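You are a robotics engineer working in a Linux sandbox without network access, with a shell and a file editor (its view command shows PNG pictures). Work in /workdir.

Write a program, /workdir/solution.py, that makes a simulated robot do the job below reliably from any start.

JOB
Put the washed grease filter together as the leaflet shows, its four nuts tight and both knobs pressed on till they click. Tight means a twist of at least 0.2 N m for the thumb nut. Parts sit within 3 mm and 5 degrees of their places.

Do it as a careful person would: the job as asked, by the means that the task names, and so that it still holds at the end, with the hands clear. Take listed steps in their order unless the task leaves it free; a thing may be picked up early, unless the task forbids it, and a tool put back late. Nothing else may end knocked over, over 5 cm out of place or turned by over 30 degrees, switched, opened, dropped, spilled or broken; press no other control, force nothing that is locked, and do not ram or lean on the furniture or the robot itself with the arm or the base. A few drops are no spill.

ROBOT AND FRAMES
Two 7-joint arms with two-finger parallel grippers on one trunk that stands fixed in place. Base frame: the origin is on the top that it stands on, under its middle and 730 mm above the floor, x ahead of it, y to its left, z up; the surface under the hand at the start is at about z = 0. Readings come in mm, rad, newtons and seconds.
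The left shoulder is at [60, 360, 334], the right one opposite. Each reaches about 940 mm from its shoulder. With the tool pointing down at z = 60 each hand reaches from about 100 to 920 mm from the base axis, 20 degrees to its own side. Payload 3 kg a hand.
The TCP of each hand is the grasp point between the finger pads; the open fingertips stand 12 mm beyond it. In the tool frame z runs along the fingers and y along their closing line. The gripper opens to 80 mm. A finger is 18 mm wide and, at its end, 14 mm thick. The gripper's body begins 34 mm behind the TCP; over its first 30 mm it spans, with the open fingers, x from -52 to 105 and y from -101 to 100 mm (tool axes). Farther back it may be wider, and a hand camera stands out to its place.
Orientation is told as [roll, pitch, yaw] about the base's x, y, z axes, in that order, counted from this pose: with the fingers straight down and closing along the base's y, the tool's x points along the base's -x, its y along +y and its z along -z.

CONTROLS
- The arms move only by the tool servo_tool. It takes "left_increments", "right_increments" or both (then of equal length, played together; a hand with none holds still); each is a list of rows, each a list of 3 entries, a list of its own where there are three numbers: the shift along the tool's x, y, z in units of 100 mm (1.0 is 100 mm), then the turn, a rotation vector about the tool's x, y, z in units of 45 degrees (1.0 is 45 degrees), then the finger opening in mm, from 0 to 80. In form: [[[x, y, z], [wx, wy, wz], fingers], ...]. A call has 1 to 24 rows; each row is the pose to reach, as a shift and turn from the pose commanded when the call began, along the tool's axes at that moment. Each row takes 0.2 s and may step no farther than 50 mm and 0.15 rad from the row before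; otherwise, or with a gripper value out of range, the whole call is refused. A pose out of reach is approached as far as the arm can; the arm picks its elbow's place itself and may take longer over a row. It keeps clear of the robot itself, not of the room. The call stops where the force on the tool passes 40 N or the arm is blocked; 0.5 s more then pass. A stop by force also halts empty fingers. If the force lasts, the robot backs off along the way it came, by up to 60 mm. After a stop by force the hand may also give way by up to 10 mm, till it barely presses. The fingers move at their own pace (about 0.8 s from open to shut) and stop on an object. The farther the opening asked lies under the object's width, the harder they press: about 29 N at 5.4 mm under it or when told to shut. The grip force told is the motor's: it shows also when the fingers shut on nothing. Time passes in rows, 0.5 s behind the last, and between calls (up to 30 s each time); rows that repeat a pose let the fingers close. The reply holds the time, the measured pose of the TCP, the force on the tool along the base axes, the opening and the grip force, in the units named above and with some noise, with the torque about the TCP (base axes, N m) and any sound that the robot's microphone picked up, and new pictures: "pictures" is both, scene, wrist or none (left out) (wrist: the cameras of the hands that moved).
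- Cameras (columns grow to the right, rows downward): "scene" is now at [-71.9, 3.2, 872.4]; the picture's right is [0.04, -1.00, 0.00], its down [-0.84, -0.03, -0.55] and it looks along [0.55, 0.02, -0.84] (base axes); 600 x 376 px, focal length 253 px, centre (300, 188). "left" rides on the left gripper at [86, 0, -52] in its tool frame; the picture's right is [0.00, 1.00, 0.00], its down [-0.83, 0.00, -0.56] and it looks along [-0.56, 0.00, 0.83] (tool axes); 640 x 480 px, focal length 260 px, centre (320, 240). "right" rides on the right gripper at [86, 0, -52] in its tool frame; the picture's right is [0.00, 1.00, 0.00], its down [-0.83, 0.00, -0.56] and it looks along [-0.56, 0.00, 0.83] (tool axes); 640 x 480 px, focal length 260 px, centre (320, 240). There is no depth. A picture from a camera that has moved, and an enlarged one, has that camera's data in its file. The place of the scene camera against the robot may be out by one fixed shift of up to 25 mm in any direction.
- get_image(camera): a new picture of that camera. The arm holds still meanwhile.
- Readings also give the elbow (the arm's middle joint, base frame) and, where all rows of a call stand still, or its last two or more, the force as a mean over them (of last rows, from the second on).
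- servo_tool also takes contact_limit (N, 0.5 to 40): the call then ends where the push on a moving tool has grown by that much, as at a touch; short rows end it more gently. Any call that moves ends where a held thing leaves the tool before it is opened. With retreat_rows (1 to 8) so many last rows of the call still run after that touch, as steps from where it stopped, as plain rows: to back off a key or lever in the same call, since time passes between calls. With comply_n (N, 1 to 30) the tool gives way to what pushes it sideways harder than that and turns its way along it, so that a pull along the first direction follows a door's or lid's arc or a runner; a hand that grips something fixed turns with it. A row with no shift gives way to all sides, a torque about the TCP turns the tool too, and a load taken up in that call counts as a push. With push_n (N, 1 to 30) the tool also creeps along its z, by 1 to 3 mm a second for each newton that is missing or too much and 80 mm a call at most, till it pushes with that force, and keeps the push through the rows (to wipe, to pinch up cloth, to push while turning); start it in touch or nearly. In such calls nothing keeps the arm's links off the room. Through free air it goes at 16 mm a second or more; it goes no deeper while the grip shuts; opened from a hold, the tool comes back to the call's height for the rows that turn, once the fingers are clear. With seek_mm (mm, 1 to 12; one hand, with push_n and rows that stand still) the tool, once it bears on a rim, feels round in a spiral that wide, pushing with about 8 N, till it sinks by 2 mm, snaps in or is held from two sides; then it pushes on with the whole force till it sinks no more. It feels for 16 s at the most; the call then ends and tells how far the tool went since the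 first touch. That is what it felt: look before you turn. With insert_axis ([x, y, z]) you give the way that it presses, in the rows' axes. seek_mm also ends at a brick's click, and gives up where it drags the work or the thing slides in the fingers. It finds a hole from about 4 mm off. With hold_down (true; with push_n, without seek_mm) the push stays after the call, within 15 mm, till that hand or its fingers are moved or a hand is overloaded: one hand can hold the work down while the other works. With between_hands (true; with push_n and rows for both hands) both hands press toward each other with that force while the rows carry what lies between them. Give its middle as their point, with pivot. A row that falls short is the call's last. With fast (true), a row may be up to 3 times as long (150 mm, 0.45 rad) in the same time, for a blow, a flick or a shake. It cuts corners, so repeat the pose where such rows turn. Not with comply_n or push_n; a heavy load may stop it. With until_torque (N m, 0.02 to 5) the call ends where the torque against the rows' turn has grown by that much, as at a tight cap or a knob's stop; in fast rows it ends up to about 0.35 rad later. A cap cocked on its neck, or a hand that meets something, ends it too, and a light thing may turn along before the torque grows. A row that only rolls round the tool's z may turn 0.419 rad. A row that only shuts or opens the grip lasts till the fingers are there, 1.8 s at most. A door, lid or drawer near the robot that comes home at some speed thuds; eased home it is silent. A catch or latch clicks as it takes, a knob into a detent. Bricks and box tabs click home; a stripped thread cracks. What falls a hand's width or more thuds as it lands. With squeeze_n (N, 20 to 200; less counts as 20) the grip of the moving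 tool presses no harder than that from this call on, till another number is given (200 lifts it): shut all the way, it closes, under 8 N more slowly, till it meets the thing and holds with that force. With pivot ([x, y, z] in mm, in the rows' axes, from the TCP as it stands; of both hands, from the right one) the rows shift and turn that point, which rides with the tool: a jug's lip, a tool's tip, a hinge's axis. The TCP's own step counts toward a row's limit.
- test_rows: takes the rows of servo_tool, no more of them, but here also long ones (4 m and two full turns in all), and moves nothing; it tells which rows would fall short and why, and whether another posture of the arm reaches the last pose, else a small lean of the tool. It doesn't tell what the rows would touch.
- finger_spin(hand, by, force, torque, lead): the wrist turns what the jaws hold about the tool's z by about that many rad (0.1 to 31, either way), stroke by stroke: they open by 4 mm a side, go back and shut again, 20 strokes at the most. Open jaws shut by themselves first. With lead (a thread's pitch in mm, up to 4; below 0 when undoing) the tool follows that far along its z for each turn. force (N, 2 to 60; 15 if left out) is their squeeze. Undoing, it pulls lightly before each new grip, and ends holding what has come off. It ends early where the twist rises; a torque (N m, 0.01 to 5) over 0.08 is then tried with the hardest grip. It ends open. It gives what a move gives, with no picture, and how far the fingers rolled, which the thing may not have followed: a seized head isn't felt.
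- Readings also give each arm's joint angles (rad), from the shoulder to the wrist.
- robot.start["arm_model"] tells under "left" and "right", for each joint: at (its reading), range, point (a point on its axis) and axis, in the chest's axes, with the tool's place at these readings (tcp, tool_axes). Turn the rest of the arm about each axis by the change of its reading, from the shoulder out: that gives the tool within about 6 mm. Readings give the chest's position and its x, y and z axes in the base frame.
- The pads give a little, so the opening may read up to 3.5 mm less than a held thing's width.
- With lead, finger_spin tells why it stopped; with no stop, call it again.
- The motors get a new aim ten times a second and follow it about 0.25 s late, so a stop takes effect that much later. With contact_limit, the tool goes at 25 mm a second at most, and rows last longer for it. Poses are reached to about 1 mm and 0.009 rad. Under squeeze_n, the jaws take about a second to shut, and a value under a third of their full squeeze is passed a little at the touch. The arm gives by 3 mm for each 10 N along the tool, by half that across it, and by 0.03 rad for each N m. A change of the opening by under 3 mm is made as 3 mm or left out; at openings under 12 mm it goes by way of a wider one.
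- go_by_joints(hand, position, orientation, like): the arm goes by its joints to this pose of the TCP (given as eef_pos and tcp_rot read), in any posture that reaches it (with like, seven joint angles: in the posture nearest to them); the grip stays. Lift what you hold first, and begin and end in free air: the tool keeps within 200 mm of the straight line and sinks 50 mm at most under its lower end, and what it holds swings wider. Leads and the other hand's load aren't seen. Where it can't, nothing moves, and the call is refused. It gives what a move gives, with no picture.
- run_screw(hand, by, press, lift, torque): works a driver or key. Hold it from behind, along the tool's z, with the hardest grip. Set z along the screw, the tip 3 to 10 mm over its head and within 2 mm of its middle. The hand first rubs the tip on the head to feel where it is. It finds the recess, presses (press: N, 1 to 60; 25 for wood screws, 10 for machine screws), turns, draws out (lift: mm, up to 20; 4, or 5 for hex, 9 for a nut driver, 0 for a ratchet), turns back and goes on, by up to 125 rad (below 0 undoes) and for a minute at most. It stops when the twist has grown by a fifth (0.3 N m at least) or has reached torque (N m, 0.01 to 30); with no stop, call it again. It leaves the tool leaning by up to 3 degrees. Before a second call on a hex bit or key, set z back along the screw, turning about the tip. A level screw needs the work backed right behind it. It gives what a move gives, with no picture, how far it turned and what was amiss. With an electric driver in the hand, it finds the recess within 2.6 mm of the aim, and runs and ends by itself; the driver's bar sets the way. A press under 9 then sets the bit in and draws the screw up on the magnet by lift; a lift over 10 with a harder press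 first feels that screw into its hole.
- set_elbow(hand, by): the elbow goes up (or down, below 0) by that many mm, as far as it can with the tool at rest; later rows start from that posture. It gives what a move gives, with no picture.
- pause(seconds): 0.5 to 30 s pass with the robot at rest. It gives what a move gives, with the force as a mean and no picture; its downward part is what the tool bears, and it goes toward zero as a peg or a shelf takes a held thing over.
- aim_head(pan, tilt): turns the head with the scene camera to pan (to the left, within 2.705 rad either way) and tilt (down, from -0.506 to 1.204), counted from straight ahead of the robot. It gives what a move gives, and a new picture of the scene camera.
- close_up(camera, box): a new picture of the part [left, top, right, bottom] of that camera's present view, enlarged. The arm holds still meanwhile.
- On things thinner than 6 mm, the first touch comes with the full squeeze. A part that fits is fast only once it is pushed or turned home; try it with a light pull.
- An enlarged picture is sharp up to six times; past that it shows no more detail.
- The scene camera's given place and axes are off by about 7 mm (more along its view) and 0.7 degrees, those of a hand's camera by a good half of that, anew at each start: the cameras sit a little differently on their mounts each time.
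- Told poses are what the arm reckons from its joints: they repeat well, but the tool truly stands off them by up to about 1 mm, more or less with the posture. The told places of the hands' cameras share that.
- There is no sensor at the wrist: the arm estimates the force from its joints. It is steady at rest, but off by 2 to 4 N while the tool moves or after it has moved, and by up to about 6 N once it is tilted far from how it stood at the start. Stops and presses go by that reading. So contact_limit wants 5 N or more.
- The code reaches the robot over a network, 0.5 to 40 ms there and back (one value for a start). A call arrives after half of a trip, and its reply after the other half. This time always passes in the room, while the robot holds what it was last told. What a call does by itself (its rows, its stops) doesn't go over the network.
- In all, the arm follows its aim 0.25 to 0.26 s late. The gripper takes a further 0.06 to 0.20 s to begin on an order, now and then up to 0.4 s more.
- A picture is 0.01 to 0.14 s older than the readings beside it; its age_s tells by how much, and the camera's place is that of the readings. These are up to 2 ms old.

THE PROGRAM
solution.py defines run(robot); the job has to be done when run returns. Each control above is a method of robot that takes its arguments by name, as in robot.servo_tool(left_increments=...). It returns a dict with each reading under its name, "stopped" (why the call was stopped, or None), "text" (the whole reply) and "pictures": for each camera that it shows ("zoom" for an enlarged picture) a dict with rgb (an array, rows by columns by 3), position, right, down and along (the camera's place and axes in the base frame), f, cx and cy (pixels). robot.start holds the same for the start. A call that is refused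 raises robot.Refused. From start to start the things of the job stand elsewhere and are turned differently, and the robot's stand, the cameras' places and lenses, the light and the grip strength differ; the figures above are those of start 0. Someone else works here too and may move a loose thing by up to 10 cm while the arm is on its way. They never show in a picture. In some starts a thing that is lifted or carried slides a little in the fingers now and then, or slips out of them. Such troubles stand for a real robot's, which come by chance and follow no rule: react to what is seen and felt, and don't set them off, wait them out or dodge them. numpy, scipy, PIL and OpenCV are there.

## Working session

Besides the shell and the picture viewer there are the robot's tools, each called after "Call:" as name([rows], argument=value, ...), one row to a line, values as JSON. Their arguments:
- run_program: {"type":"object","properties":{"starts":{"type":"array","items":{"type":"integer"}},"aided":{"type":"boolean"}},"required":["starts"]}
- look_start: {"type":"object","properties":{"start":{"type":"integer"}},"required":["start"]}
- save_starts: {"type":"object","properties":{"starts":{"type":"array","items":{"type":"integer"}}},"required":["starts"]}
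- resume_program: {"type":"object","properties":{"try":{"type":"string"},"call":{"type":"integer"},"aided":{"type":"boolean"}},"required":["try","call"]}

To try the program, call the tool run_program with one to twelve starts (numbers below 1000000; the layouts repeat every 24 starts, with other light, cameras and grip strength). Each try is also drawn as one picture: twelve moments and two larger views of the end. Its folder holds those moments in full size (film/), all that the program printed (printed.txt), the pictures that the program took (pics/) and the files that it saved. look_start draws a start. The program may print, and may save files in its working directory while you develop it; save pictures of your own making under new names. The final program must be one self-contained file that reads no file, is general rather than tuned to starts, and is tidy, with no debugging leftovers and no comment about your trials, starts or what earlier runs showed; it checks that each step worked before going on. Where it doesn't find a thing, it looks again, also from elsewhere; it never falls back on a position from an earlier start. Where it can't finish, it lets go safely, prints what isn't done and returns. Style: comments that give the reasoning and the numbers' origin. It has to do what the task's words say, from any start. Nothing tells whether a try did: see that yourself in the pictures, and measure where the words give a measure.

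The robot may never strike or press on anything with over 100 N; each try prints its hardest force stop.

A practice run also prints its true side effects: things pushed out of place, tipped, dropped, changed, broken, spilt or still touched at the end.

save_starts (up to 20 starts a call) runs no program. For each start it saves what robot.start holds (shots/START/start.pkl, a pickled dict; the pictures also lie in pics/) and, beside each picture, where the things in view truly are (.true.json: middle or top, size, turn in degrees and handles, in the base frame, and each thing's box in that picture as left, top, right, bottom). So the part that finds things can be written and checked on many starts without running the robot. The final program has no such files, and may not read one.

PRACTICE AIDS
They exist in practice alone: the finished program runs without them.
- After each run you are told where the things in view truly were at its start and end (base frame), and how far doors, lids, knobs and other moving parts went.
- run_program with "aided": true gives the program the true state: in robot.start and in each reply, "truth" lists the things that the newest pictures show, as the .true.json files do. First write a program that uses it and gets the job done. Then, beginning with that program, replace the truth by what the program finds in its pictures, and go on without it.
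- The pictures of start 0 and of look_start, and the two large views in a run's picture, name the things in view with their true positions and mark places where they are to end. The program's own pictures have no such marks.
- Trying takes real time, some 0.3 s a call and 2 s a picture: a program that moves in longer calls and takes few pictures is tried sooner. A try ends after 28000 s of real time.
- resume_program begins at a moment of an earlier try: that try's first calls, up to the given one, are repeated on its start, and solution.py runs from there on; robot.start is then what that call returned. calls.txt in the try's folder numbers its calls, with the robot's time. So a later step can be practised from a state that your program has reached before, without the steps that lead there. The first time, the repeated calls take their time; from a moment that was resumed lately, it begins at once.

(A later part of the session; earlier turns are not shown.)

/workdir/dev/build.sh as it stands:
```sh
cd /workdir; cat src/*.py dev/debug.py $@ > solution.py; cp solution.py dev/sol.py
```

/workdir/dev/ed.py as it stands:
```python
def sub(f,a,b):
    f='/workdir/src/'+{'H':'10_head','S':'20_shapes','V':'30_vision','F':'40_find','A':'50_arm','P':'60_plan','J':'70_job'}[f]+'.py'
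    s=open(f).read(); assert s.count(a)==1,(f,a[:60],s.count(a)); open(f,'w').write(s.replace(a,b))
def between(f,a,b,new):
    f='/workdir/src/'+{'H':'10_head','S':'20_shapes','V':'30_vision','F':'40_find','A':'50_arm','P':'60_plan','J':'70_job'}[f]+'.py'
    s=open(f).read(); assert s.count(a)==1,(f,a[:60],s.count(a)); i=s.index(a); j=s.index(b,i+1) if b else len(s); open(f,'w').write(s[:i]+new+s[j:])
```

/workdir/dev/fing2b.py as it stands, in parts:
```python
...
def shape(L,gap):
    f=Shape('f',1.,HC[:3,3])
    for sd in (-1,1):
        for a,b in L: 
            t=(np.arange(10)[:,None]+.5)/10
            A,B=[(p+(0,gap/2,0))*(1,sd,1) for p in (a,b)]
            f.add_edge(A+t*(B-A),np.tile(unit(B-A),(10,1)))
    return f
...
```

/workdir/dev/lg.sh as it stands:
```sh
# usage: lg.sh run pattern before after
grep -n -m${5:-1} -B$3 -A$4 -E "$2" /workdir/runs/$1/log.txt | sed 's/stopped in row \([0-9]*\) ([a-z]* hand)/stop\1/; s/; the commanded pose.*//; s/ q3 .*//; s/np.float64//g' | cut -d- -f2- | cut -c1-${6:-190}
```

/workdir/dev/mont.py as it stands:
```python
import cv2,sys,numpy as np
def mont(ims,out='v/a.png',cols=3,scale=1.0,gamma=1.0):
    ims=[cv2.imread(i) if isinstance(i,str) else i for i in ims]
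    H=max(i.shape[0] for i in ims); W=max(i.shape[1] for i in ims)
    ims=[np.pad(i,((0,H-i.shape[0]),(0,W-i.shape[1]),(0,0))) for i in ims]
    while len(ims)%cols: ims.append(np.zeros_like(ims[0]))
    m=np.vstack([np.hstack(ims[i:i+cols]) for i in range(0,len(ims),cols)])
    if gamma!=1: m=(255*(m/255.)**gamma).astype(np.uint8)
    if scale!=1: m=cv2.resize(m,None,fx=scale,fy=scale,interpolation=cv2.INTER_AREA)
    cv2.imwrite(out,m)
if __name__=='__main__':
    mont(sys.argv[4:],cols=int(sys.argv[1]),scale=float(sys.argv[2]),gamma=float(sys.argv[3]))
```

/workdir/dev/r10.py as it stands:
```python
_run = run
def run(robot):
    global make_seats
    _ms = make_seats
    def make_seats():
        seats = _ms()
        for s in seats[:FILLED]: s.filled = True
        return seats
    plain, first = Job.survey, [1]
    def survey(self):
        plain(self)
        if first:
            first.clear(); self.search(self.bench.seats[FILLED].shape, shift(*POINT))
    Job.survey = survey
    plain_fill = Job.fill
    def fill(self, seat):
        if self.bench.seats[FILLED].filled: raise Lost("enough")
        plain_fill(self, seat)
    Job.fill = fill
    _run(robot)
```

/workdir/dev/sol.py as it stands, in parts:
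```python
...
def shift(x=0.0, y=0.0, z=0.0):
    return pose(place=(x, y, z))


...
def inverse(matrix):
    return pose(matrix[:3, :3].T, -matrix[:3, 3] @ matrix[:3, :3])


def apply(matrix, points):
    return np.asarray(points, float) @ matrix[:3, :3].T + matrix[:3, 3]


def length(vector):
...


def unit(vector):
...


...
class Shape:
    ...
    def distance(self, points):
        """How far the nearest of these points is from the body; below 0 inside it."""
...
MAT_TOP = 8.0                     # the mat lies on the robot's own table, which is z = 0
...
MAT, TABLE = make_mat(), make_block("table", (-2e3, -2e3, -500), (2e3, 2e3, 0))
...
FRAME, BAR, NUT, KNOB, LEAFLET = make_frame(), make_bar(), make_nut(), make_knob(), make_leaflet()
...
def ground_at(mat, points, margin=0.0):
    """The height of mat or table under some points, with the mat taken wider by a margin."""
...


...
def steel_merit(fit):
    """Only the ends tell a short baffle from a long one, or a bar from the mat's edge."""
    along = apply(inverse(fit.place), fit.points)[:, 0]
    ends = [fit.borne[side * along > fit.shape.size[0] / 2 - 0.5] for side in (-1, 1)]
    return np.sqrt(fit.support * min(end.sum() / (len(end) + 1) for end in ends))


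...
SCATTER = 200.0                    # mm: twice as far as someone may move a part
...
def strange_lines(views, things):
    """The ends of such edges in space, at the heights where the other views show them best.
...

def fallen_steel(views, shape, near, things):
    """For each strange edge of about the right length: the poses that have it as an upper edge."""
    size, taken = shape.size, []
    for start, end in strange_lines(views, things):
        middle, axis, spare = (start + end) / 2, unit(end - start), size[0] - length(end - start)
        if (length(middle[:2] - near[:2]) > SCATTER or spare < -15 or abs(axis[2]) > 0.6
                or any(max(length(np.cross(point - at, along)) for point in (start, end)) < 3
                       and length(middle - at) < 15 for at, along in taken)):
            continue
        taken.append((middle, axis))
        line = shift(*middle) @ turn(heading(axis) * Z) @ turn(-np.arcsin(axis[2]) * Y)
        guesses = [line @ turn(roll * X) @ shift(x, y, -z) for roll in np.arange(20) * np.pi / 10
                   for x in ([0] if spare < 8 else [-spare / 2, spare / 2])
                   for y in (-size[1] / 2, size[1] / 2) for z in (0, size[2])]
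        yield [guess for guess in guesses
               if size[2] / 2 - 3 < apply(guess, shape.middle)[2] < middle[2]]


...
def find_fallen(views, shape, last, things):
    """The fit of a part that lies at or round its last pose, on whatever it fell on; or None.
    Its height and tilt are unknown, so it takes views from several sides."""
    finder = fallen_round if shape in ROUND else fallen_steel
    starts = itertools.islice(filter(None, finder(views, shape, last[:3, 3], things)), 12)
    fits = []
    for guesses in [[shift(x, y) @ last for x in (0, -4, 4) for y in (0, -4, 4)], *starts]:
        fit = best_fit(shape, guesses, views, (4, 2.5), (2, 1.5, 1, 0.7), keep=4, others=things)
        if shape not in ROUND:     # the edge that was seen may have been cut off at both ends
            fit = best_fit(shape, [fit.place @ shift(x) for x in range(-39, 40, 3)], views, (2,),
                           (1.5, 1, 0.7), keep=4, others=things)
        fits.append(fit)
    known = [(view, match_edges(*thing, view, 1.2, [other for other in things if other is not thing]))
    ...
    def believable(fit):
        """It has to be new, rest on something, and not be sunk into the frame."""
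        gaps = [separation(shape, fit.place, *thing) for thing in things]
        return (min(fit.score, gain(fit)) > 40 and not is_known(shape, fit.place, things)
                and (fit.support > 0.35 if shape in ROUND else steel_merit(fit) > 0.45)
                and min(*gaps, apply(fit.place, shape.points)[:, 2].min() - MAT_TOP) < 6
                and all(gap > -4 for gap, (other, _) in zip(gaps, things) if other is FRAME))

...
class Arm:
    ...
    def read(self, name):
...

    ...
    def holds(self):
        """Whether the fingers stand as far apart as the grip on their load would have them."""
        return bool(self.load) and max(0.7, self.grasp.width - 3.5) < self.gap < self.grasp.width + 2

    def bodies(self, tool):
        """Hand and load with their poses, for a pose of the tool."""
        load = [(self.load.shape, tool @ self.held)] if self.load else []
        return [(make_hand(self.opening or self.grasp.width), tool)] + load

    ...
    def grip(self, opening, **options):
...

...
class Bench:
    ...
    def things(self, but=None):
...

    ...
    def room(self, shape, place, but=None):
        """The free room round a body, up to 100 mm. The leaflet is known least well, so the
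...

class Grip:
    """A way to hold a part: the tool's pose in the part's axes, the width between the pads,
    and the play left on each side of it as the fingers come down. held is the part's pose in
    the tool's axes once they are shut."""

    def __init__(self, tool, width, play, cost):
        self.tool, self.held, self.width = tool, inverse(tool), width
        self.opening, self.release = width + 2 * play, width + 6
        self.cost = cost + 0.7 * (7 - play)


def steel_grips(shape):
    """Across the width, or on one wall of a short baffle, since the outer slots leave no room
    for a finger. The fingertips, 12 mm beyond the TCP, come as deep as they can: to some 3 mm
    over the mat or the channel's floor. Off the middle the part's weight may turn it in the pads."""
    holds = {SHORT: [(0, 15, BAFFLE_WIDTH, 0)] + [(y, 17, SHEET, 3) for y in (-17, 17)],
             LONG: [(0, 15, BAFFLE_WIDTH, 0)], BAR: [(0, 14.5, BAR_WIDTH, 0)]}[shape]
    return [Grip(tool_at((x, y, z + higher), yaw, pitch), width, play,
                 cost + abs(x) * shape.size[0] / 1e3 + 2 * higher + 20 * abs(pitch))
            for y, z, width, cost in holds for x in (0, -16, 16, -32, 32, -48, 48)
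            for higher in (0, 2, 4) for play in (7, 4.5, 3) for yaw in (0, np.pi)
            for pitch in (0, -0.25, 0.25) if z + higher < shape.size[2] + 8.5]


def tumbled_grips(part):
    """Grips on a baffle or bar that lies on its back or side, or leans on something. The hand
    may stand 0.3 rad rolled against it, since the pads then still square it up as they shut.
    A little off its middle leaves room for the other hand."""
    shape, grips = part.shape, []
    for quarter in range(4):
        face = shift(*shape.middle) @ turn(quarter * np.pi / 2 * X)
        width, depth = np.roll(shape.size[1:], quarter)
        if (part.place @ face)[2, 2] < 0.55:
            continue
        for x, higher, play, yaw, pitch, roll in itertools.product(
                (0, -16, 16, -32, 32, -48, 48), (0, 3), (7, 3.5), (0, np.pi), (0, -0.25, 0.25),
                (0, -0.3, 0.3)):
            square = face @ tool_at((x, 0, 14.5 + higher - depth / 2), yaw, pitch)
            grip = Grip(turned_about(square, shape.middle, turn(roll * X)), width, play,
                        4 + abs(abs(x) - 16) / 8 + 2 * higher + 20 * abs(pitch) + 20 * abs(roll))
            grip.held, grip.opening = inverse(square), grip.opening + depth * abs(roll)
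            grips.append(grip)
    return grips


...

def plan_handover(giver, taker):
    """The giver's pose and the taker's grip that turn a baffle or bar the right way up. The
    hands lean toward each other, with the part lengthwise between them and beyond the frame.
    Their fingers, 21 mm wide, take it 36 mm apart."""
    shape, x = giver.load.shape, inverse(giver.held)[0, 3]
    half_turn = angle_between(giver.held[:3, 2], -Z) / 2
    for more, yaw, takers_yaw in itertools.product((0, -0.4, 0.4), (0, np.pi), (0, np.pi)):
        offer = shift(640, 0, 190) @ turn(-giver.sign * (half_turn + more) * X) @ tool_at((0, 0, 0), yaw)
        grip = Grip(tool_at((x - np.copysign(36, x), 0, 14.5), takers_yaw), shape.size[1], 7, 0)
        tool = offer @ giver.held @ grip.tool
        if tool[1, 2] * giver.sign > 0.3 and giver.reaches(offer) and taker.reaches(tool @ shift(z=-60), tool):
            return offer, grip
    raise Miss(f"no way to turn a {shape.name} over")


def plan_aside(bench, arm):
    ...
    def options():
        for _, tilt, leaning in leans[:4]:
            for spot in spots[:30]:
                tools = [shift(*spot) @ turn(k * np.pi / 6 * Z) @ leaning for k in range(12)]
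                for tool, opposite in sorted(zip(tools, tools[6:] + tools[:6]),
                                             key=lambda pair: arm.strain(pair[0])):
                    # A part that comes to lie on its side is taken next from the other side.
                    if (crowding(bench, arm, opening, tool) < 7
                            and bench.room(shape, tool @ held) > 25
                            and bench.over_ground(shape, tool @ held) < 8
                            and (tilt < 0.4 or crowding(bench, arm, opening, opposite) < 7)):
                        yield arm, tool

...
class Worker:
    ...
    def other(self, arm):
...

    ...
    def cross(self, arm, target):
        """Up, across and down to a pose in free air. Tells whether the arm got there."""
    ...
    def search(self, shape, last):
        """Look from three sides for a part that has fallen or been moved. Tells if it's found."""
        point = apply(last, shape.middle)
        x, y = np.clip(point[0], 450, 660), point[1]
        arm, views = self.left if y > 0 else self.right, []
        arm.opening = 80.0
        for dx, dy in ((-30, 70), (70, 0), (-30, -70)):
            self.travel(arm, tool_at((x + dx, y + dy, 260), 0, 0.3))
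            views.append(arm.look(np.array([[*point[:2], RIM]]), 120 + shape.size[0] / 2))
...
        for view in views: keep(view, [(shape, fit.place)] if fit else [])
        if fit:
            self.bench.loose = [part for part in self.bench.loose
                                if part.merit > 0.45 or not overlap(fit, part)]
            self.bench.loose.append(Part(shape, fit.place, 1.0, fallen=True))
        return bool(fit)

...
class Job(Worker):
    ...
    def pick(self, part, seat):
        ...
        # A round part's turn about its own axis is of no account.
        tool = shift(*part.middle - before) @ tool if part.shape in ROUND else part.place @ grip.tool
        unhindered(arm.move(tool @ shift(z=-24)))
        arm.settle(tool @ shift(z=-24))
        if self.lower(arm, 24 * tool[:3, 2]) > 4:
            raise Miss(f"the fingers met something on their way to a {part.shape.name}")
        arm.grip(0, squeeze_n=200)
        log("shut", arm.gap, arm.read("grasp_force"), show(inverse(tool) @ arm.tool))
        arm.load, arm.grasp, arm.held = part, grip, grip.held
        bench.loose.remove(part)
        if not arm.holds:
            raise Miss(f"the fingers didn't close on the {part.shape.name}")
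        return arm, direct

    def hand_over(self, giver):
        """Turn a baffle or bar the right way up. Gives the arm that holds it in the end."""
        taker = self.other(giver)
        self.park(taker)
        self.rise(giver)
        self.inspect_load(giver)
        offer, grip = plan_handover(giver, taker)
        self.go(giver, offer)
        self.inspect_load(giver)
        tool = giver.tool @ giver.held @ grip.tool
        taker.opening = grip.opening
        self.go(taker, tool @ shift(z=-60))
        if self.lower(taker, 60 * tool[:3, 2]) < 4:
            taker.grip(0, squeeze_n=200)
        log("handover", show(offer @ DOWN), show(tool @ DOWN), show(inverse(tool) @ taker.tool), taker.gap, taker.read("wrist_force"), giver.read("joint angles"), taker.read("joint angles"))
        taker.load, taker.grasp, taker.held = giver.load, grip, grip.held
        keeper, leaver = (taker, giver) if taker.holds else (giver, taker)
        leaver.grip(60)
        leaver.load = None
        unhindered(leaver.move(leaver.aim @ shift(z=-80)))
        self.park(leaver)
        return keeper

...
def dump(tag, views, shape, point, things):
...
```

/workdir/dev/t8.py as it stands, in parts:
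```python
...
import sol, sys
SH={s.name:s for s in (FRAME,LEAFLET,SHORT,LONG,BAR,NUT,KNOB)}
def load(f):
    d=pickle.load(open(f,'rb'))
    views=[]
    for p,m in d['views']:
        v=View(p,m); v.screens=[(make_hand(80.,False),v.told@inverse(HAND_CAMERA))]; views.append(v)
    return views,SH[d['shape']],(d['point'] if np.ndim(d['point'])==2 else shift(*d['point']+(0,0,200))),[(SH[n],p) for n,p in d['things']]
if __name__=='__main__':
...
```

View /workdir/runs/031_start25/film.png

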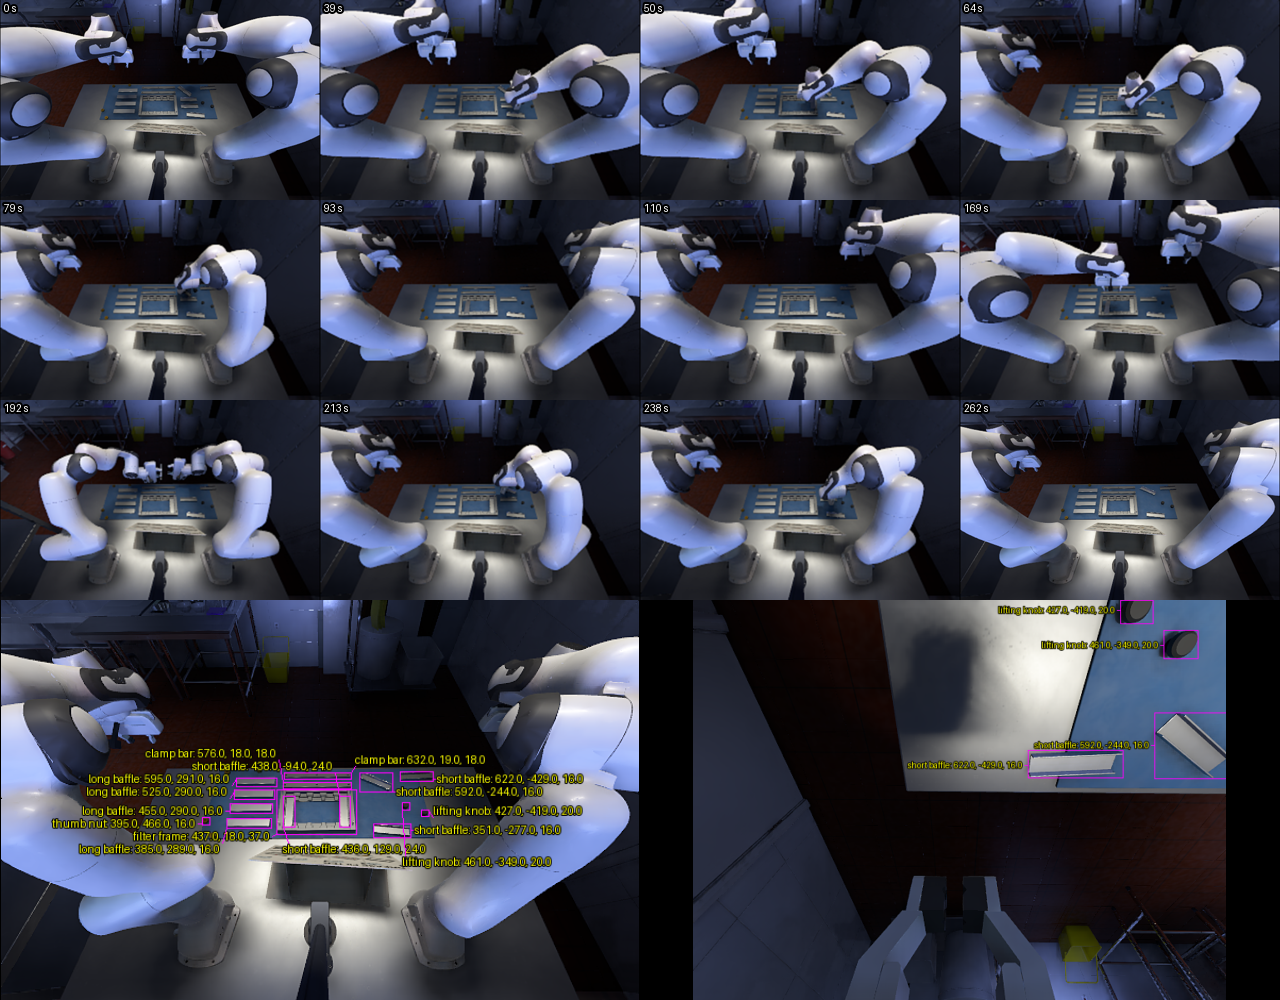

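```bash
cd /workdir; cat > /tmp/e.py <<'E'
from ed import *
sub('P','def plan_handover(giver, taker):','def plan_handover(bench, giver, taker):')
sub('P','between them and beyond the frame.\n    Their fingers,','between them, over the mat beside\n    the frame. Their fingers,')
sub('P','''    half_turn = angle''','''    place = min(apply(bench.mat, [(0, y, 190) for y in (-250, 250)]), key=lambda place: abs(place[1]))
    half_turn = angle''')
sub('P','offer = shift(640, 0, 190) @','offer = shift(*place) @')
sub('J','plan_handover(giver, taker)','plan_handover(self.bench, giver, taker)')
E
PYTHONPATH=dev python3 /tmp/e.py; sed -n 59p runs/030_start28/calls.txt; sed -n 153p runs/030_start24/calls.txt; sed -n 285p runs/030_start29/calls.txt
cat > dev/n.py <<'E'
_run2 = run
def run(robot):
    global FILLED, POINT
    t = robot.start["time_s"]
    FILLED, POINT = (1, (490, -40, 60)) if t < 150 else (4, (460, 25, 60)) if t < 400 else (7, (480, 200, 60))
    _run2(robot)
E
sh dev/build.sh dev/r10.py dev/n.py
```

```text
59 101.3 s close_up
153 247.7 s close_up
285 510.0 s close_up
```

Call:
resume_program(try="030_start28", call=59)

```text
start 28: the program ran to its end; ended at 298 s after 101 calls; force stops 0; side effects: none; picture: runs/032_start28/film.png
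truly, at the start (base frame, mm): filter frame middle [490.0, -140.0, 37.0], turned 90.0 degrees; short baffle middle [692.0, -538.0, 16.0], turned 176.0 degrees; short baffle middle [616.0, -398.0, 16.0], turned 180.0 degrees; short baffle middle [550.0, -398.0, 16.0], turned 180.0 degrees; short baffle middle [484.0, -398.0, 16.0], turned 180.0 degrees; short baffle middle [391.0, -504.0, 16.0], turned 42.0 degrees; long baffle middle [650.0, 132.0, 16.0], turned 180.0 degrees; long baffle middle [580.0, 195.0, 16.0], turned 12.0 degrees; long baffle middle [510.0, 132.0, 16.0], turned 180.0 degrees; long baffle middle [440.0, 132.0, 16.0], turned 180.0 degrees; clamp bar middle [685.0, -140.0, 18.0], turned 90.0 degrees; clamp bar middle [629.0, -140.0, 18.0], turned 90.0 degrees; lifting knob middle [518.0, -549.0, 20.0], turned 155.0 degrees; lifting knob middle [709.0, -396.0, 20.0], turned 57.0 degrees; thumb nut middle [654.0, 253.0, 16.0], turned 178.0 degrees; thumb nut middle [709.0, 146.0, 16.0], turned -118.0 degrees
truly, at the end (base frame, mm): filter frame middle [490.0, -140.0, 37.0], turned 90.0 degrees; short baffle middle [692.0, -538.0, 16.0], turned 176.0 degrees; short baffle middle [616.0, -398.0, 16.0], turned 180.0 degrees; short baffle middle [490.0, -28.0, 24.0], turned 90.0 degrees; short baffle middle [490.0, -251.0, 24.0], turned 90.0 degrees; short baffle middle [391.0, -504.0, 16.0], turned 42.0 degrees; long baffle middle [650.0, 132.0, 16.0], turned 180.0 degrees; long baffle middle [580.0, 195.0, 16.0], turned 12.0 degrees; long baffle middle [510.0, 132.0, 16.0], turned 180.0 degrees; long baffle middle [440.0, 132.0, 16.0], turned 180.0 degrees; clamp bar middle [685.0, -140.0, 18.0], turned 90.0 degrees; clamp bar middle [629.0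, -140.0, 18.0], turned 90.0 degrees; lifting knob middle [518.0, -549.0, 20.0], turned 155.0 degrees; lifting knob middle [709.0, -396.0, 20.0], turned 57.0 degrees; thumb nut middle [654.0, 253.0, 16.0], turned 178.0 degrees; thumb nut middle [709.0, 146.0, 16.0], turned -118.0 degrees
Trying again: the fingers didn't close on the short baffle.
Giving up: enough.
Not done: short baffle, short baffle, short baffle, long baffle, long baffle, long baffle, long baffle, clamp bar, clamp bar, thumb nut, thumb nut, thumb nut, thumb nut, knob, knob.
```

Call:
resume_program(try="030_start24", call=153)

```text
start 24: the program ran to its end; ended at 2190 s after 629 calls; force stops 0; side effects: filter low2 on the floor; picture: runs/033_start24/film.png
truly, at the start (base frame, mm): filter frame middle [452.0, 25.0, 37.0], turned 90.0 degrees; short baffle middle [663.0, -290.0, 16.0], turned -2.0 degrees; short baffle middle [580.0, -232.0, 16.0], turned -180.0 degrees; short baffle middle [514.0, -233.0, 16.0], turned -180.0 degrees; short baffle middle [448.0, -233.0, 16.0], turned -180.0 degrees; short baffle middle [382.0, -234.0, 16.0], turned -180.0 degrees; long baffle middle [601.0, 480.0, 12.0], turned -89.0 degrees; long baffle middle [540.0, 298.0, 16.0], turned -180.0 degrees; long baffle middle [470.0, 297.0, 16.0], turned -180.0 degrees; long baffle middle [372.0, 302.0, 16.0], turned 161.0 degrees; clamp bar middle [663.0, 112.0, 18.0], turned -88.0 degrees; clamp bar middle [591.0, 26.0, 18.0], turned 90.0 degrees; lifting knob middle [411.0, -345.0, 20.0], turned -18.0 degrees; lifting knob middle [548.0, -355.0, 20.0], turned 1.0 degrees; thumb nut middle [607.0, 375.0, 16.0], turned -173.0 degrees; thumb nut middle [679.0, 347.0, 16.0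], turned -130.0 degrees
truly, at the end (base frame, mm): filter frame middle [452.0, 25.0, 37.0], turned 90.0 degrees; short baffle middle [452.0, 81.0, 24.0], turned 90.0 degrees; short baffle middle [453.0, -31.0, 24.0], turned -90.0 degrees; short baffle middle [1704.0, -374.0, -722.0], turned -111.0 degrees; short baffle middle [454.0, -87.0, 24.0], turned -90.0 degrees; short baffle middle [451.0, 138.0, 24.0], turned 90.0 degrees; long baffle middle [601.0, 480.0, 12.0], turned -89.0 degrees; long baffle middle [540.0, 298.0, 16.0], turned -180.0 degrees; long baffle middle [470.0, 297.0, 16.0], turned -180.0 degrees; long baffle middle [518.0, -200.0, 16.0], turned -60.0 degrees; clamp bar middle [663.0, 112.0, 18.0], turned -88.0 degrees; clamp bar middle [591.0, 26.0, 18.0], turned 90.0 degrees; lifting knob middle [411.0, -345.0, 20.0], turned -18.0 degrees; lifting knob middle [548.0, -355.0, 20.0], turned 1.0 degrees; thumb nut middle [607.0, 375.0, 16.0], turned -173.0 degrees; thumb nut middle [679.0, 347.0, 16.0], turned -130.0 degrees
Trying again: stopped in row 8 (right hand): the force on the tool changed by as much as was asked; the commanded pose now lies on the row's line, as far along as the tool got.
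Trying again: stopped in row 8 (right hand): the force on the tool changed by as much as was asked; the commanded pose now lies on the row's line, as far along as the tool got.
Trying again: a short baffle doesn't lie as it was thought to.
Trying again: a short baffle doesn't lie as it was thought to.
Trying again: the short baffle doesn't go in.
Trying again: no way to take a short baffle.
Trying again: no way to take a short baffle.
Trying again: no way to take a short baffle.
Trying again: no way to take a short baffle.
Trying again: no way to take a short baffle.
Giving up: a short baffle doesn't get to its place.
Not done: short baffle, long baffle, long baffle, long baffle, long baffle, clamp bar, clamp bar, thumb nut, thumb nut, thumb nut, thumb nut, knob, knob.
```

Call:
resume_program(try="030_start29", call=285)

```text
start 29: the program ran to its end; ended at 650 s after 69 calls; force stops 0; side effects: none; picture: runs/034_start29/film.png
truly, at the start (base frame, mm): filter frame middle [445.0, 30.0, 37.0], turned 90.0 degrees; short baffle middle [637.0, -229.0, 16.0], turned 180.0 degrees; short baffle middle [571.0, -229.0, 16.0], turned 180.0 degrees; short baffle middle [505.0, -229.0, 16.0], turned 180.0 degrees; short baffle middle [439.0, -228.0, 16.0], turned 180.0 degrees; short baffle middle [358.0, -382.0, 16.0], turned -45.0 degrees; long baffle middle [606.0, 301.0, 16.0], turned 180.0 degrees; long baffle middle [536.0, 301.0, 16.0], turned 180.0 degrees; long baffle middle [466.0, 301.0, 16.0], turned 180.0 degrees; long baffle middle [396.0, 302.0, 16.0], turned 180.0 degrees; clamp bar middle [640.0, 29.0, 18.0], turned 90.0 degrees; clamp bar middle [584.0, 29.0, 18.0], turned 90.0 degrees; lifting knob middle [486.0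, -399.0, 20.0], turned -170.0 degrees; lifting knob middle [648.0, -373.0, 20.0], turned -100.0 degrees; thumb nut middle [495.0, 434.0, 16.0], turned -177.0 degrees; thumb nut middle [666.0, 380.0, 16.0], turned 15.0 degrees
truly, at the end (base frame, mm): filter frame middle [445.0, 30.0, 37.0], turned 90.0 degrees; short baffle middle [445.0, 85.0, 24.0], turned 90.0 degrees; short baffle middle [445.0, -26.0, 24.0], turned -90.0 degrees; short baffle middle [445.0, 141.0, 24.0], turned 90.0 degrees; short baffle middle [446.0, -82.0, 24.0], turned 90.0 degrees; short baffle middle [446.0, 30.0, 24.0], turned 90.0 degrees; long baffle middle [606.0, 301.0, 16.0], turned 180.0 degrees; long baffle middle [446.0, 2.0, 32.0], turned -90.0 degrees; long baffle middle [444.0, -54.0, 32.0], turned -90.0 degrees; long baffle middle [445.0, 113.0, 32.0], turned -90.0 degrees; clamp bar middle [640.0, 29.0, 18.0], turned 90.0 degrees; clamp bar middle [584.0, 29.0, 18.0], turned 90.0 degrees; lifting knob middle [486.0, -399.0, 20.0], turned -170.0 degrees; lifting knob middle [648.0, -373.0, 20.0], turned -100.0 degrees; thumb nut middle [495.0, 434.0, 16.0], turned -177.0 degrees; thumb nut middle [666.0, 380.0, 16.0], turned 15.0 degrees
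Giving up: enough.
Not done: long baffle, clamp bar, clamp bar, thumb nut, thumb nut, thumb nut, thumb nut, knob, knob.
```

```bash
cd /workdir; f() { sed 's/stopped in row \([0-9]*\) ([a-z]* hand)/stop\1/; s/; the commanded pose.*//; s/ q3 .*//; s/np.//g' $1 | grep -a -v " parts " | cut -c1-${3:-230} | sed -n "$2"; }; f runs/033_start24/log.txt 1,16p; echo; f runs/032_start28/log.txt 1,14p 200
```

```text
 306 fallen [(0.78, 97, 101, False_, '(427 173 21)', 'roll 75'), (0.39, 71, 75, False_, '(468 40 37)', 'roll -22'), (0.53, 134, 54, False, '(452 136 27)', 'roll -4'), (0.5, 46, 46, False_, '(357 83 9)', 'roll 146')]
 616 fallen [(0.66, 156, 145, True, '(368 288 17)', 'roll -179'), (0.66, 156, 145, True, '(368 288 17)', 'roll -179'), (0.58, 132, 142, True, '(468 41 36)', 'roll 155'), (0.57, 127, 139, True, '(468 41 36)', 'roll 150')]
k4 k5 k6  640 inspect short baffle 0.71 (367.5 289.2 24.8|-145.8 -103.6 0.5) was (368.0 288.1 25.2|-145.6 -103.7 0.7)
k7  641 pick left False (16.0 -0.0 1.5|180.0 0.0 0.0) 50.0
 643 inspect short baffle 0.84 (367.6 288.6 24.6|-145.7 -103.6 0.8) was (367.5 289.2 24.8|-145.8 -103.6 0.5)
k8  648 shut 35.7 42.0 (-0.0 0.0 0.3|0.1 0.1 -0.1)
 652 load 0.76 (-0.1 -0.2 0.4|0.0 0.0 -0.1) in hand (15.9 -0.2 -1.1| gap 35.7
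k9  662 load 0.78 (0.5 -0.1 -0.5|0.1 0.2 0.0) in hand (16.4 -0.3 -1.6| gap 35.7
k10  679 handover (515.9 -225.5 189.6|-90.0 0.0 0.0) (480.0 -237.8 189.3|89.8 -0.4 -0.1) (-0.0 -0.6 -0.5|0.2 -0.1 0.2) 35.7 [2.6, -1.3, 5.2] [0.297, 0.778, 0.525, 1.778, 2.011, 0.923, -1.196] [0.14, 0.37, -0.356, 2.431, 1.436, 1.7
 690 load 0.65 (-1.0 0.8 0.9|0.4 0.4 0.1) in hand (-21.0 0.6 15.6| gap 35.7
k11  691 aside (480.4 -220.5 24.2|0.0 0.0 0.0) part (501.3 -219.9 8.6|-0.4 0.4 -0.1)
 722 untwisted [0.3, 0.0, -0.3, 2.0, 0.0, 1.1, -0.0] (620.2 -360.1 344.0|-0.1 0.2 -0.1)
 726 inspect short baffle 0.73 (501.4 -220.6 6.7|0.9 0.0 -0.2) was (501.2 -220.4 9.0|-0.5 0.6 -0.3)
k12  736 pick right True (0.0 -17.0 17.0|0.0 0.0 0.0) 16.0
 738 inspect short baffle 0.81 (501.1 -220.7 6.7|-0.5 -0.1 -0.3) was (501.4 -220.6 6.7|0.9 0.0 -0.2)
k13  743 shut 1.8 41.8 (-0.1 0.2 -0.2|0.2 0.2 -0.2)

 237 fallen [(0.72, 185, 208, True, '(512 -73 32)', 'roll 157'), (0.72, 185, 208, True, '(512 -73 32)', 'roll 157'), (0.72, 185, 208, True, '(512 -73 32)', 'roll 157'), (0.72, 185, 208, True, '(512 -7
k1 k2 k3  256 inspect short baffle 0.8 (509.5 -68.9 39.1|153.3 25.9 17.0) was (509.7 -69.9 39.2|155.6 26.5 16.7)
k4  257 pick right False (16.0 1.9 1.8|-162.8 -0.0 -0.0) 54.8
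 259 inspect short baffle 0.85 (509.6 -68.8 39.2|152.7 25.7 16.8) was (509.5 -68.9 39.1|153.3 25.9 17.0)
k5  264 shut 38.1 31.3 (-0.9 0.1 -0.6|0.1 -0.1 0.6)
 264 >> Trying again: the fingers didn't close on the short baffle.
 295 fallen [(0.72, 200, 221, True, '(512 -73 32)', 'roll 157'), (0.72, 200, 221, True, '(512 -73 32)', 'roll 157'), (0.72, 200, 220, True, '(512 -73 32)', 'roll 157'), (0.72, 200, 220, True, '(512 -7
k6 k7 k8  312 inspect short baffle 0.76 (510.4 -69.6 39.2|153.0 26.9 16.7) was (510.2 -70.3 39.7|155.3 27.6 16.0)
k9  313 pick right False (16.0 1.9 1.8|-162.8 -0.0 -0.0) 54.8
 315 inspect short baffle 0.84 (510.0 -69.6 39.4|152.4 26.7 16.8) was (510.4 -69.6 39.2|153.0 26.9 16.7)
k10  320 shut 37.8 32.0 (-0.2 0.1 -0.3|-0.0 -0.1 -0.2)
 325 load 0.62 (-0.1 -0.1 3.2|0.2 -0.1 -0.2) in hand (15.9 -0.2 1.8|- gap 37.8
k11  333 elbow right 85.29 [-0.4  1.1  1.1] [0.  0.7 0.6] 5.19 (0.7 0.6 -0.1|0.2 0.2 -0.0) None
 335 load 0.62 (-1.4 0.6 2.1|0.1 -2.7 -1.0) in hand (14.4 0.1 4.6|-1 gap 37.8
```

```bash
cd /workdir; f() { sed 's/stopped in row \([0-9]*\) ([a-z]* hand)/stop\1/; s/; the commanded pose.*//; s/ q3 .*//; s/np.//g' $1 | grep -a -v " parts " | cut -c1-${3:-230} | sed -n "$2"; }; f runs/033_start24/log.txt 17,75p 170 | grep -a -E "Trying|fallen|!!|pick|shut|aside|handover|seated"; python3 dev/mont.py 3 0.62 1 runs/033_start24/k00{1,2,3,4,5,6}.jpg
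```

```text
k15  756 >> Trying again: stop8: the force on the tool changed by as much as was asked
 759 aside (445.4 -220.8 24.9|0.0 0.0 30.0) part (435.8 -206.8 8.5|-0.2 -0.4 29.7)
 883 fallen [(0.55, 129, 106, False_, '(349 -37 44)', 'roll 95'), (0.4, 80, 86, False_, '(467 37 42)', 'roll -5'), (0.77, 78, 65, False_, '(463 -192 15)', 'roll 178'), (0
k19 1178 pick right True (0.0 -17.0 17.0|0.0 0.0 0.0) 16.0
k20 1187 shut 1.8 41.4 (-0.0 0.6 -0.3|-0.0 -0.2 0.8)
k22 1199 >> Trying again: stop8: the force on the tool changed by as much as was asked
1202 aside (480.4 -220.5 25.2|0.0 0.0 30.0) part (471.2 -206.4 8.1|-0.2 -0.1 29.8)
1307 fallen [(0.63, 153, 165, True, '(468 41 34)', 'roll 156'), (0.88, 108, 122, False_, '(427 174 21)', 'roll 76'), (0.58, 117, 117, False_, '(348 -55 8)', 'roll -89'), 
k26 1327 pick left False (16.0 1.9 1.8|-0.0 178.0 26.9) 54.8
k27 1338 shut 37.8 41.8 (-0.4 -0.4 -1.0|-0.3 0.1 0.1)
1375 handover (515.9 -225.5 189.6|-89.9 0.0 0.0) (565.4 -241.9 190.2|-0.0 -128.0 126.2) (-0.4 1.0 0.1|0.0 -0.3 0.0) 37.5 [1.8, -0.9, 4.4] [0.293, 0.775, 0.527, 1.787, 2.0
k30 1389 aside (655.3 -219.2 30.9|0.0 0.0 0.0) part (692.2 -219.5 8.4|-0.9 0.1 0.4)
1405 !! None thud
k31 1418 >> Trying again: a short baffle doesn't lie as it was thought to.
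1439 fallen [(0.43, 54, 54, False_, '(708 -234 9)', 'roll 159'), (0.41, 48, 48, False_, '(708 -191 10)', 'roll 159'), (0.4, 42, 42, False_, '(708 -166 10)', 'roll 159'), 
1538 fallen [(0.6, 153, 132, False_, '(350 -35 45)', 'roll 94'), (0.64, 100, 99, False_, '(452 -127 23)', 'roll 62'), (0.6, 80, 80, False_, '(357 -68 -3)', 'roll -176'), 
k38 1709 >> Trying again: a short baffle doesn't lie as it was thought to.
1735 fallen [(0.77, 52, 52, False_, '(530 -57 11)', 'roll -38'), (0.54, 55, 30, False_, '(476 -205 15)', 'roll 160'), (0.54, 55, 30, False_, '(476 -204 15)', 'roll 160'),
1864 fallen [(0.85, 108, 131, False_, '(427 173 21)', 'roll 75'), (0.85, 108, 131, False_, '(427 173 21)', 'roll 75'), (0.58, 142, 122, False_, '(495 -187 8)', 'roll -107
k45 2220 pick right True (0.0 -17.0 17.0|0.0 0.0 0.0) 16.0
k46 2231 shut 1.8 41.9 (0.2 0.0 -1.1|0.0 -0.2 -0.0)
k52 2267 seated stop14: the force on the tool c [-1.1, -1.0, 2.8] (0.3 0.1 11.1|-0.2 -7.4 0.1)
k56 2284 seated stop12: the force on the tool c [0.7, 0.4, 2.9] (0.4 -0.8 10.8|-0.0 -9.1 -0.4)
k60 2300 seated stop12: the force on the tool c [1.5, 0.2, 0.6] (1.1 -0.1 12.4|0.0 -8.3 0.2)
2301 >> Trying again: the short baffle doesn't go in.
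2303 aside (515.4 -220.3 28.0|-3.9 14.7 29.8) part (505.0 -206.9 9.8|-0.8 1.2 29.8)
2423 fallen [(0.5, 82, 76, False_, '(427 178 25)', 'roll 54'), (0.75, 70, 41, False, '(452 81 16)', 'roll 178'), (0.48, 96, 39, False_, '(508 -159 65)', 'roll -111'), (0.
```

View /workdir/v/a.png

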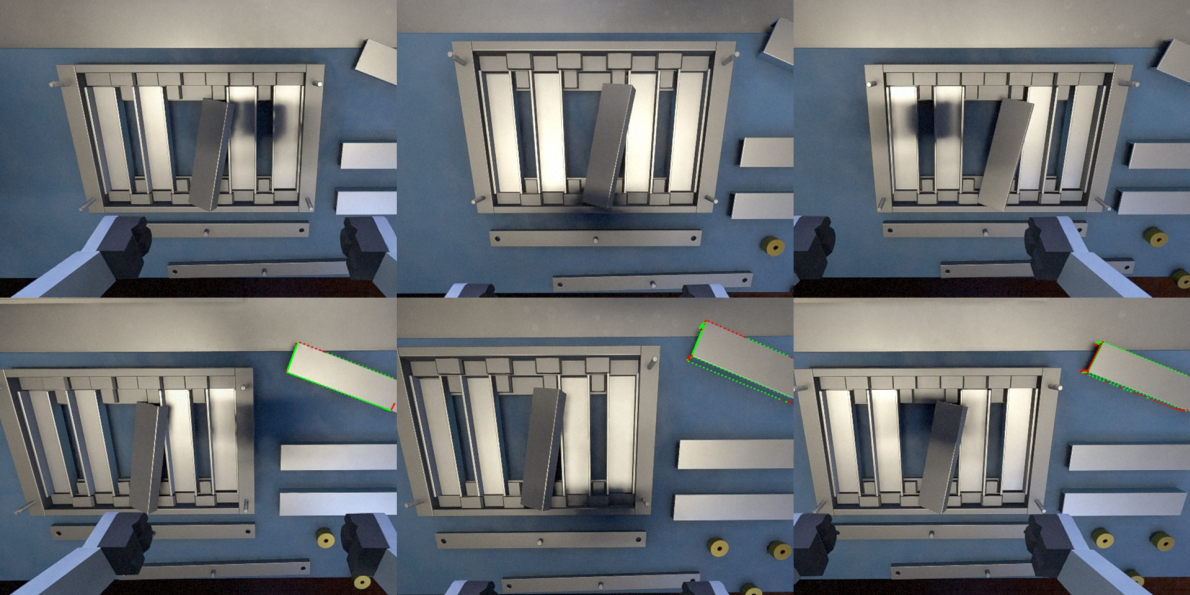

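```bash
cd /workdir; cat > /tmp/e.py <<'E'
from ed import *
between('F','def fallen_steel(views, shape, near, things):','        taken.append','''def fallen_steel(views, shape, near, things):
    """For each strange edge of about the right length: the poses that have it as an upper edge.
    An edge that lies on a known thing all along is no part's upper edge."""
    size, taken = shape.size, []
    for start, end in strange_lines(views, things):
        middle, axis, spare = (start + end) / 2, unit(end - start), size[0] - length(end - start)
        if (length(middle[:2] - near[:2]) > SCATTER or spare < -15 or abs(axis[2]) > 0.6
                or all(min(other.distance(apply(inverse(place), [point])) for other, place in things) < 4
                       for point in (start, middle, end))
                or any(max(length(np.cross(point - at, along)) for point in (start, end)) < 3
                       and length(middle - at) < 15 for at, along in taken)):
            continue
''')
sub('F','last[:3, 3], things)), 12)','last[:3, 3], things)), 14)')
sub('F','''                and min(*gaps, apply(fit.place, shape.points)[:, 2].min() - MAT_TOP) < 6
''','''                and min(*gaps, apply(fit.place, shape.points)[:, 2].min()) < 6
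''')
sub('F','end.sum() / (len(end) + 1) for end in ends','end.sum() / max(len(end) + 1, 15) for end in ends')
sub('J','''        fit = find_fallen(views, shape, last, self.bench.things())
        dump("search", views=views, shape=shape, point=last, things=self.bench.things())''','''        fit = find_fallen(views, shape, last, self.bench.things() + [(MAT, self.bench.mat)])
        dump("search", views=views, shape=shape, point=last, things=self.bench.things() + [(MAT, self.bench.mat)])''')
sub('P','''                            and bench.room(shape, tool @ held) > 25
''','''                            and ground_at(bench.mat, apply(tool @ held, shape.points), -10).all()
                            and bench.room(shape, tool @ held) > 25
''')
sub('P','''            grip.held, grip.opening = inverse(square), grip.opening + depth * abs(roll)
''','''            grip.squared, grip.spread = inverse(square), depth * abs(roll)
            grip.opening += grip.spread
''')
between('P','class Grip:','def steel_grips','''class Grip:
    """A way to hold a part: the tool's pose in the part's axes, the width between the pads,
    and the play left on each side of it as the fingers come down. A part that is taken askew
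    spreads the pads more, unless they square it up."""

    def __init__(self, tool, width, play, cost):
        self.tool, self.width, self.cost = tool, width, cost + 0.7 * (7 - play)
        self.opening, self.release = width + 2 * play, width + 6
        self.squared, self.spread = inverse(tool), 0.0


''')
sub('P','may stand 0.3 rad rolled against it, since the pads then still square it up as they shut.','may stand 0.3 rad rolled against it, since the pads then still meet the same two faces.')
sub('J','''        arm.load, arm.grasp, arm.held = part, grip, grip.held
''','''        arm.load, arm.grasp = part, grip
        arm.held = grip.squared if arm.gap < grip.width + 1 else inverse(grip.tool)
''')
sub('J','giver.load, grip, grip.held','giver.load, grip, grip.squared')
between('A','        return bool(self.load) and max(0.7','    def bodies','''        return bool(self.load) and (max(0.7, self.grasp.width - 3.5) < self.gap
                                    < self.grasp.width + self.grasp.spread + 2)

''')
E
PYTHONPATH=dev python3 /tmp/e.py; sh dev/build.sh; cd dev; python3 - <<'E'
s=open('t8.py').read()
s=s.replace("(FRAME,LEAFLET,","(MAT,FRAME,LEAFLET,").replace("[(SH[n],p) for n,p in d['things']]","[(SH[n],p) for n,p in d['things']]+([] if d['things'][-1][0]=='mat' else [(MAT,shift(*d['things'][0][1][:2,3]+(61,0)))])")
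open('t8.py','w').write(s)
E
ls ../runs/033_start24/*.pkl | head -4;  (python3 t8.py 33/24/000 33/24/003 > /tmp/a.txt 2>&1 & python3 t8.py 33/24/015 30/24/051  > /tmp/b.txt 2>&1; wait); cat /tmp/a.txt /tmp/b.txt | sed "s/np.//g; s/'//g" | cut -c1-250
```

```text
../runs/033_start24/search000.pkl
../runs/033_start24/search003.pkl
../runs/033_start24/search015.pkl
../runs/033_start24/search022.pkl
33/24/000 short baffle   35 fallen [(0.66, 178, 125, False_, (350 -35 44), roll 95), (0.55, 114, 121, True, (468 41 34), roll 157), (0.53, 109, 114, True, (468 41 35), roll 150), (0.53, 105, 108, False_, (468 41 37), roll 158)]
   -> (466.8 37.6 40.9|14.0 169.2 33.5) 36
33/24/003 short baffle   66 fallen [(0.58, 132, 142, True, (468 41 36), roll 155), (0.58, 132, 142, True, (468 41 36), roll 155), (0.58, 132, 142, True, (468 41 36), roll 155), (0.58, 132, 142, True, (468 41 36), roll 155)]
   -> (466.8 37.7 42.9|14.5 169.6 36.9) 31
33/24/015 short baffle   33 fallen [(0.57, 127, 132, True, (468 41 36), roll 155), (0.57, 126, 131, True, (468 41 36), roll 155), (0.55, 117, 123, True, (468 41 36), roll 148), (0.55, 129, 86, False_, (349 -37 44), roll 95)]
   -> (467.1 37.6 43.0|14.9 170.3 36.7) 34
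30/24/051 short baffle   64 fallen [(0.66, 133, 144, False_, (467 40 37), roll 154), (0.66, 131, 143, False_, (467 40 37), roll 154), (0.66, 131, 143, False_, (467 40 37), roll 154), (0.52, 90, 55, False_, (668 180 22), roll 56)]
   -> None 31
```

```bash
cd /workdir/dev; (timeout 570 python3 t8.py 25/0/022 25/4/066 25/5/104 25/8/110 29/11/091 29/9/086 29/9/116 30/24/047 30/25/012 30/28/012 30/29/087 25/0/149 25/8/148 > /tmp/a.txt 2>&1 & timeout 570 python3 t8.py 30/25/017 30/26/012 30/26/080 30/26/119 30/29/007 30/29/072 30/29/091 30/32/012 30/32/065 30/32/128 30/26/162 30/32/164 29/7/155 > /tmp/b.txt 2>&1; wait); cat /tmp/a.txt /tmp/b.txt | paste - - | sed "s/ *[0-9]* fallen \[/ /; s/'), (.*\]/')/; s/ baffle//; s/'//g; s/np.//" | cut -c1-130
```

```text
25/0/022 short (0.73, 255, 255, True, (394 -233 16), roll 1)	   -> (393.6 -232.8 7.7|0.7 0.5 88.9) 19
25/4/066 long (0.75, 189, 189, True, (527 109 16), roll -2)	   -> (527.7 109.1 7.6|-1.3 -2.3 87.1) 26
25/5/104 clamp bar (0.73, 322, 322, True, (640 28 12), roll 4)	   -> (640.0 28.1 7.5|3.3 2.5 91.4) 44
25/8/110 clamp bar (0.58, 228, 403, True, (360 -88 59), roll 0)	   -> (359.5 -88.3 54.0|-4.0 4.2 89.8) 48
29/11/091 long (0.68, 172, 380, True, (448 41 32), roll -0)	   -> (447.7 40.5 23.8|-0.0 -0.2 0.9) 45
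29/9/086 long (0.77, 203, 215, True, (344 480 12), roll -12)	   -> (345.2 479.8 4.0|-8.3 -10.1 92.7) 17
29/9/116 clamp bar (0.7, 296, 296, True, (647 41 12), roll 2)	   -> (646.6 40.8 7.8|1.6 1.1 89.9) 41
30/24/047 short (0.65, 161, 165, True, (468 40 35), roll 155)	   -> (466.8 37.1 42.0|14.8 168.9 36.8) 34
30/25/012 short (0.67, 178, 195, True, (415 105 32), roll -180)	   -> (417.2 104.9 39.3|-178.6 1.9 21.3) 29
30/28/012 short (0.69, 181, 203, True, (512 -73 31), roll 158)	   -> (509.7 -70.0 38.4|156.3 26.8 16.2) 30
30/29/087 long (0.7, 219, 256, True, (505 211 44), roll 30)	   -> (502.6 207.1 37.4|2.2 39.6 114.5) 39
25/0/149 knob (0.43, 69, 83, True, (381 8 62), roll 69)	   -> (377.6 23.5 56.4|68.6 9.0 5.9) 56
25/8/148 thumb nut (0.47, 82, 82, True, (512 391 13), roll -89)	   -> (512.8 381.0 13.1|-89.4 -4.1 4.1) 9
30/25/017 short (0.66, 272, 374, True, (483 -91 48), roll -0)	   -> (482.7 -90.7 39.7|-0.5 0.4 59.7) 31
30/26/012 short (0.62, 232, 246, True, (451 132 46), roll -10)	   -> (451.5 133.7 38.2|1.7 -14.9 164.5) 39
30/26/080 long (0.71, 194, 320, True, (449 13 44), roll -1)	   -> (449.1 12.8 36.4|3.8 1.8 -179.5) 39
30/26/119 long (0.66, 159, 353, True, (447 37 40), roll 0)	   -> (447.7 37.2 31.9|-8.0 0.5 179.3) 45
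30/29/007 short (0.66, 292, 328, True, (462 -110 48), roll 3)	   -> (461.7 -110.0 40.1|3.0 0.2 19.6) 33
30/29/072 long (0.69, 174, 310, True, (454 85 39), roll -1)	   -> (454.3 85.0 30.9|-7.6 -0.4 168.0) 38
30/29/091 long (0.56, 147, 188, False_, (576 24 63), roll -138)	   -> None 36
30/32/012 short (0.63, 262, 278, True, (413 17 32), roll 3)	   -> (411.2 16.1 24.1|-22.1 -4.7 -177.3) 28
30/32/065 long (0.63, 153, 310, True, (446 -163 45), roll -1)	   -> (446.5 -162.8 36.6|-0.6 -2.3 9.5) 41
30/32/128 long (0.68, 185, 377, True, (433 -58 40), roll -0)	   -> (432.3 -57.9 32.3|8.7 -0.2 179.3) 44
30/26/162 thumb nut (0.64, 116, 116, True, (513 178 21), roll -4)	   -> (514.8 177.3 10.3|-3.9 -10.4 0.0) 10
30/32/164 thumb nut (0.61, 116, 120, True, (365 -207 61), roll 4)	   -> (364.3 -206.1 50.6|3.7 5.4 0.1) 10
29/7/155 knob (0.77, 234, 272, True, (368 24 65), roll 0)	   -> (368.1 24.5 48.1|0.3 0.7 0.0) 53
```

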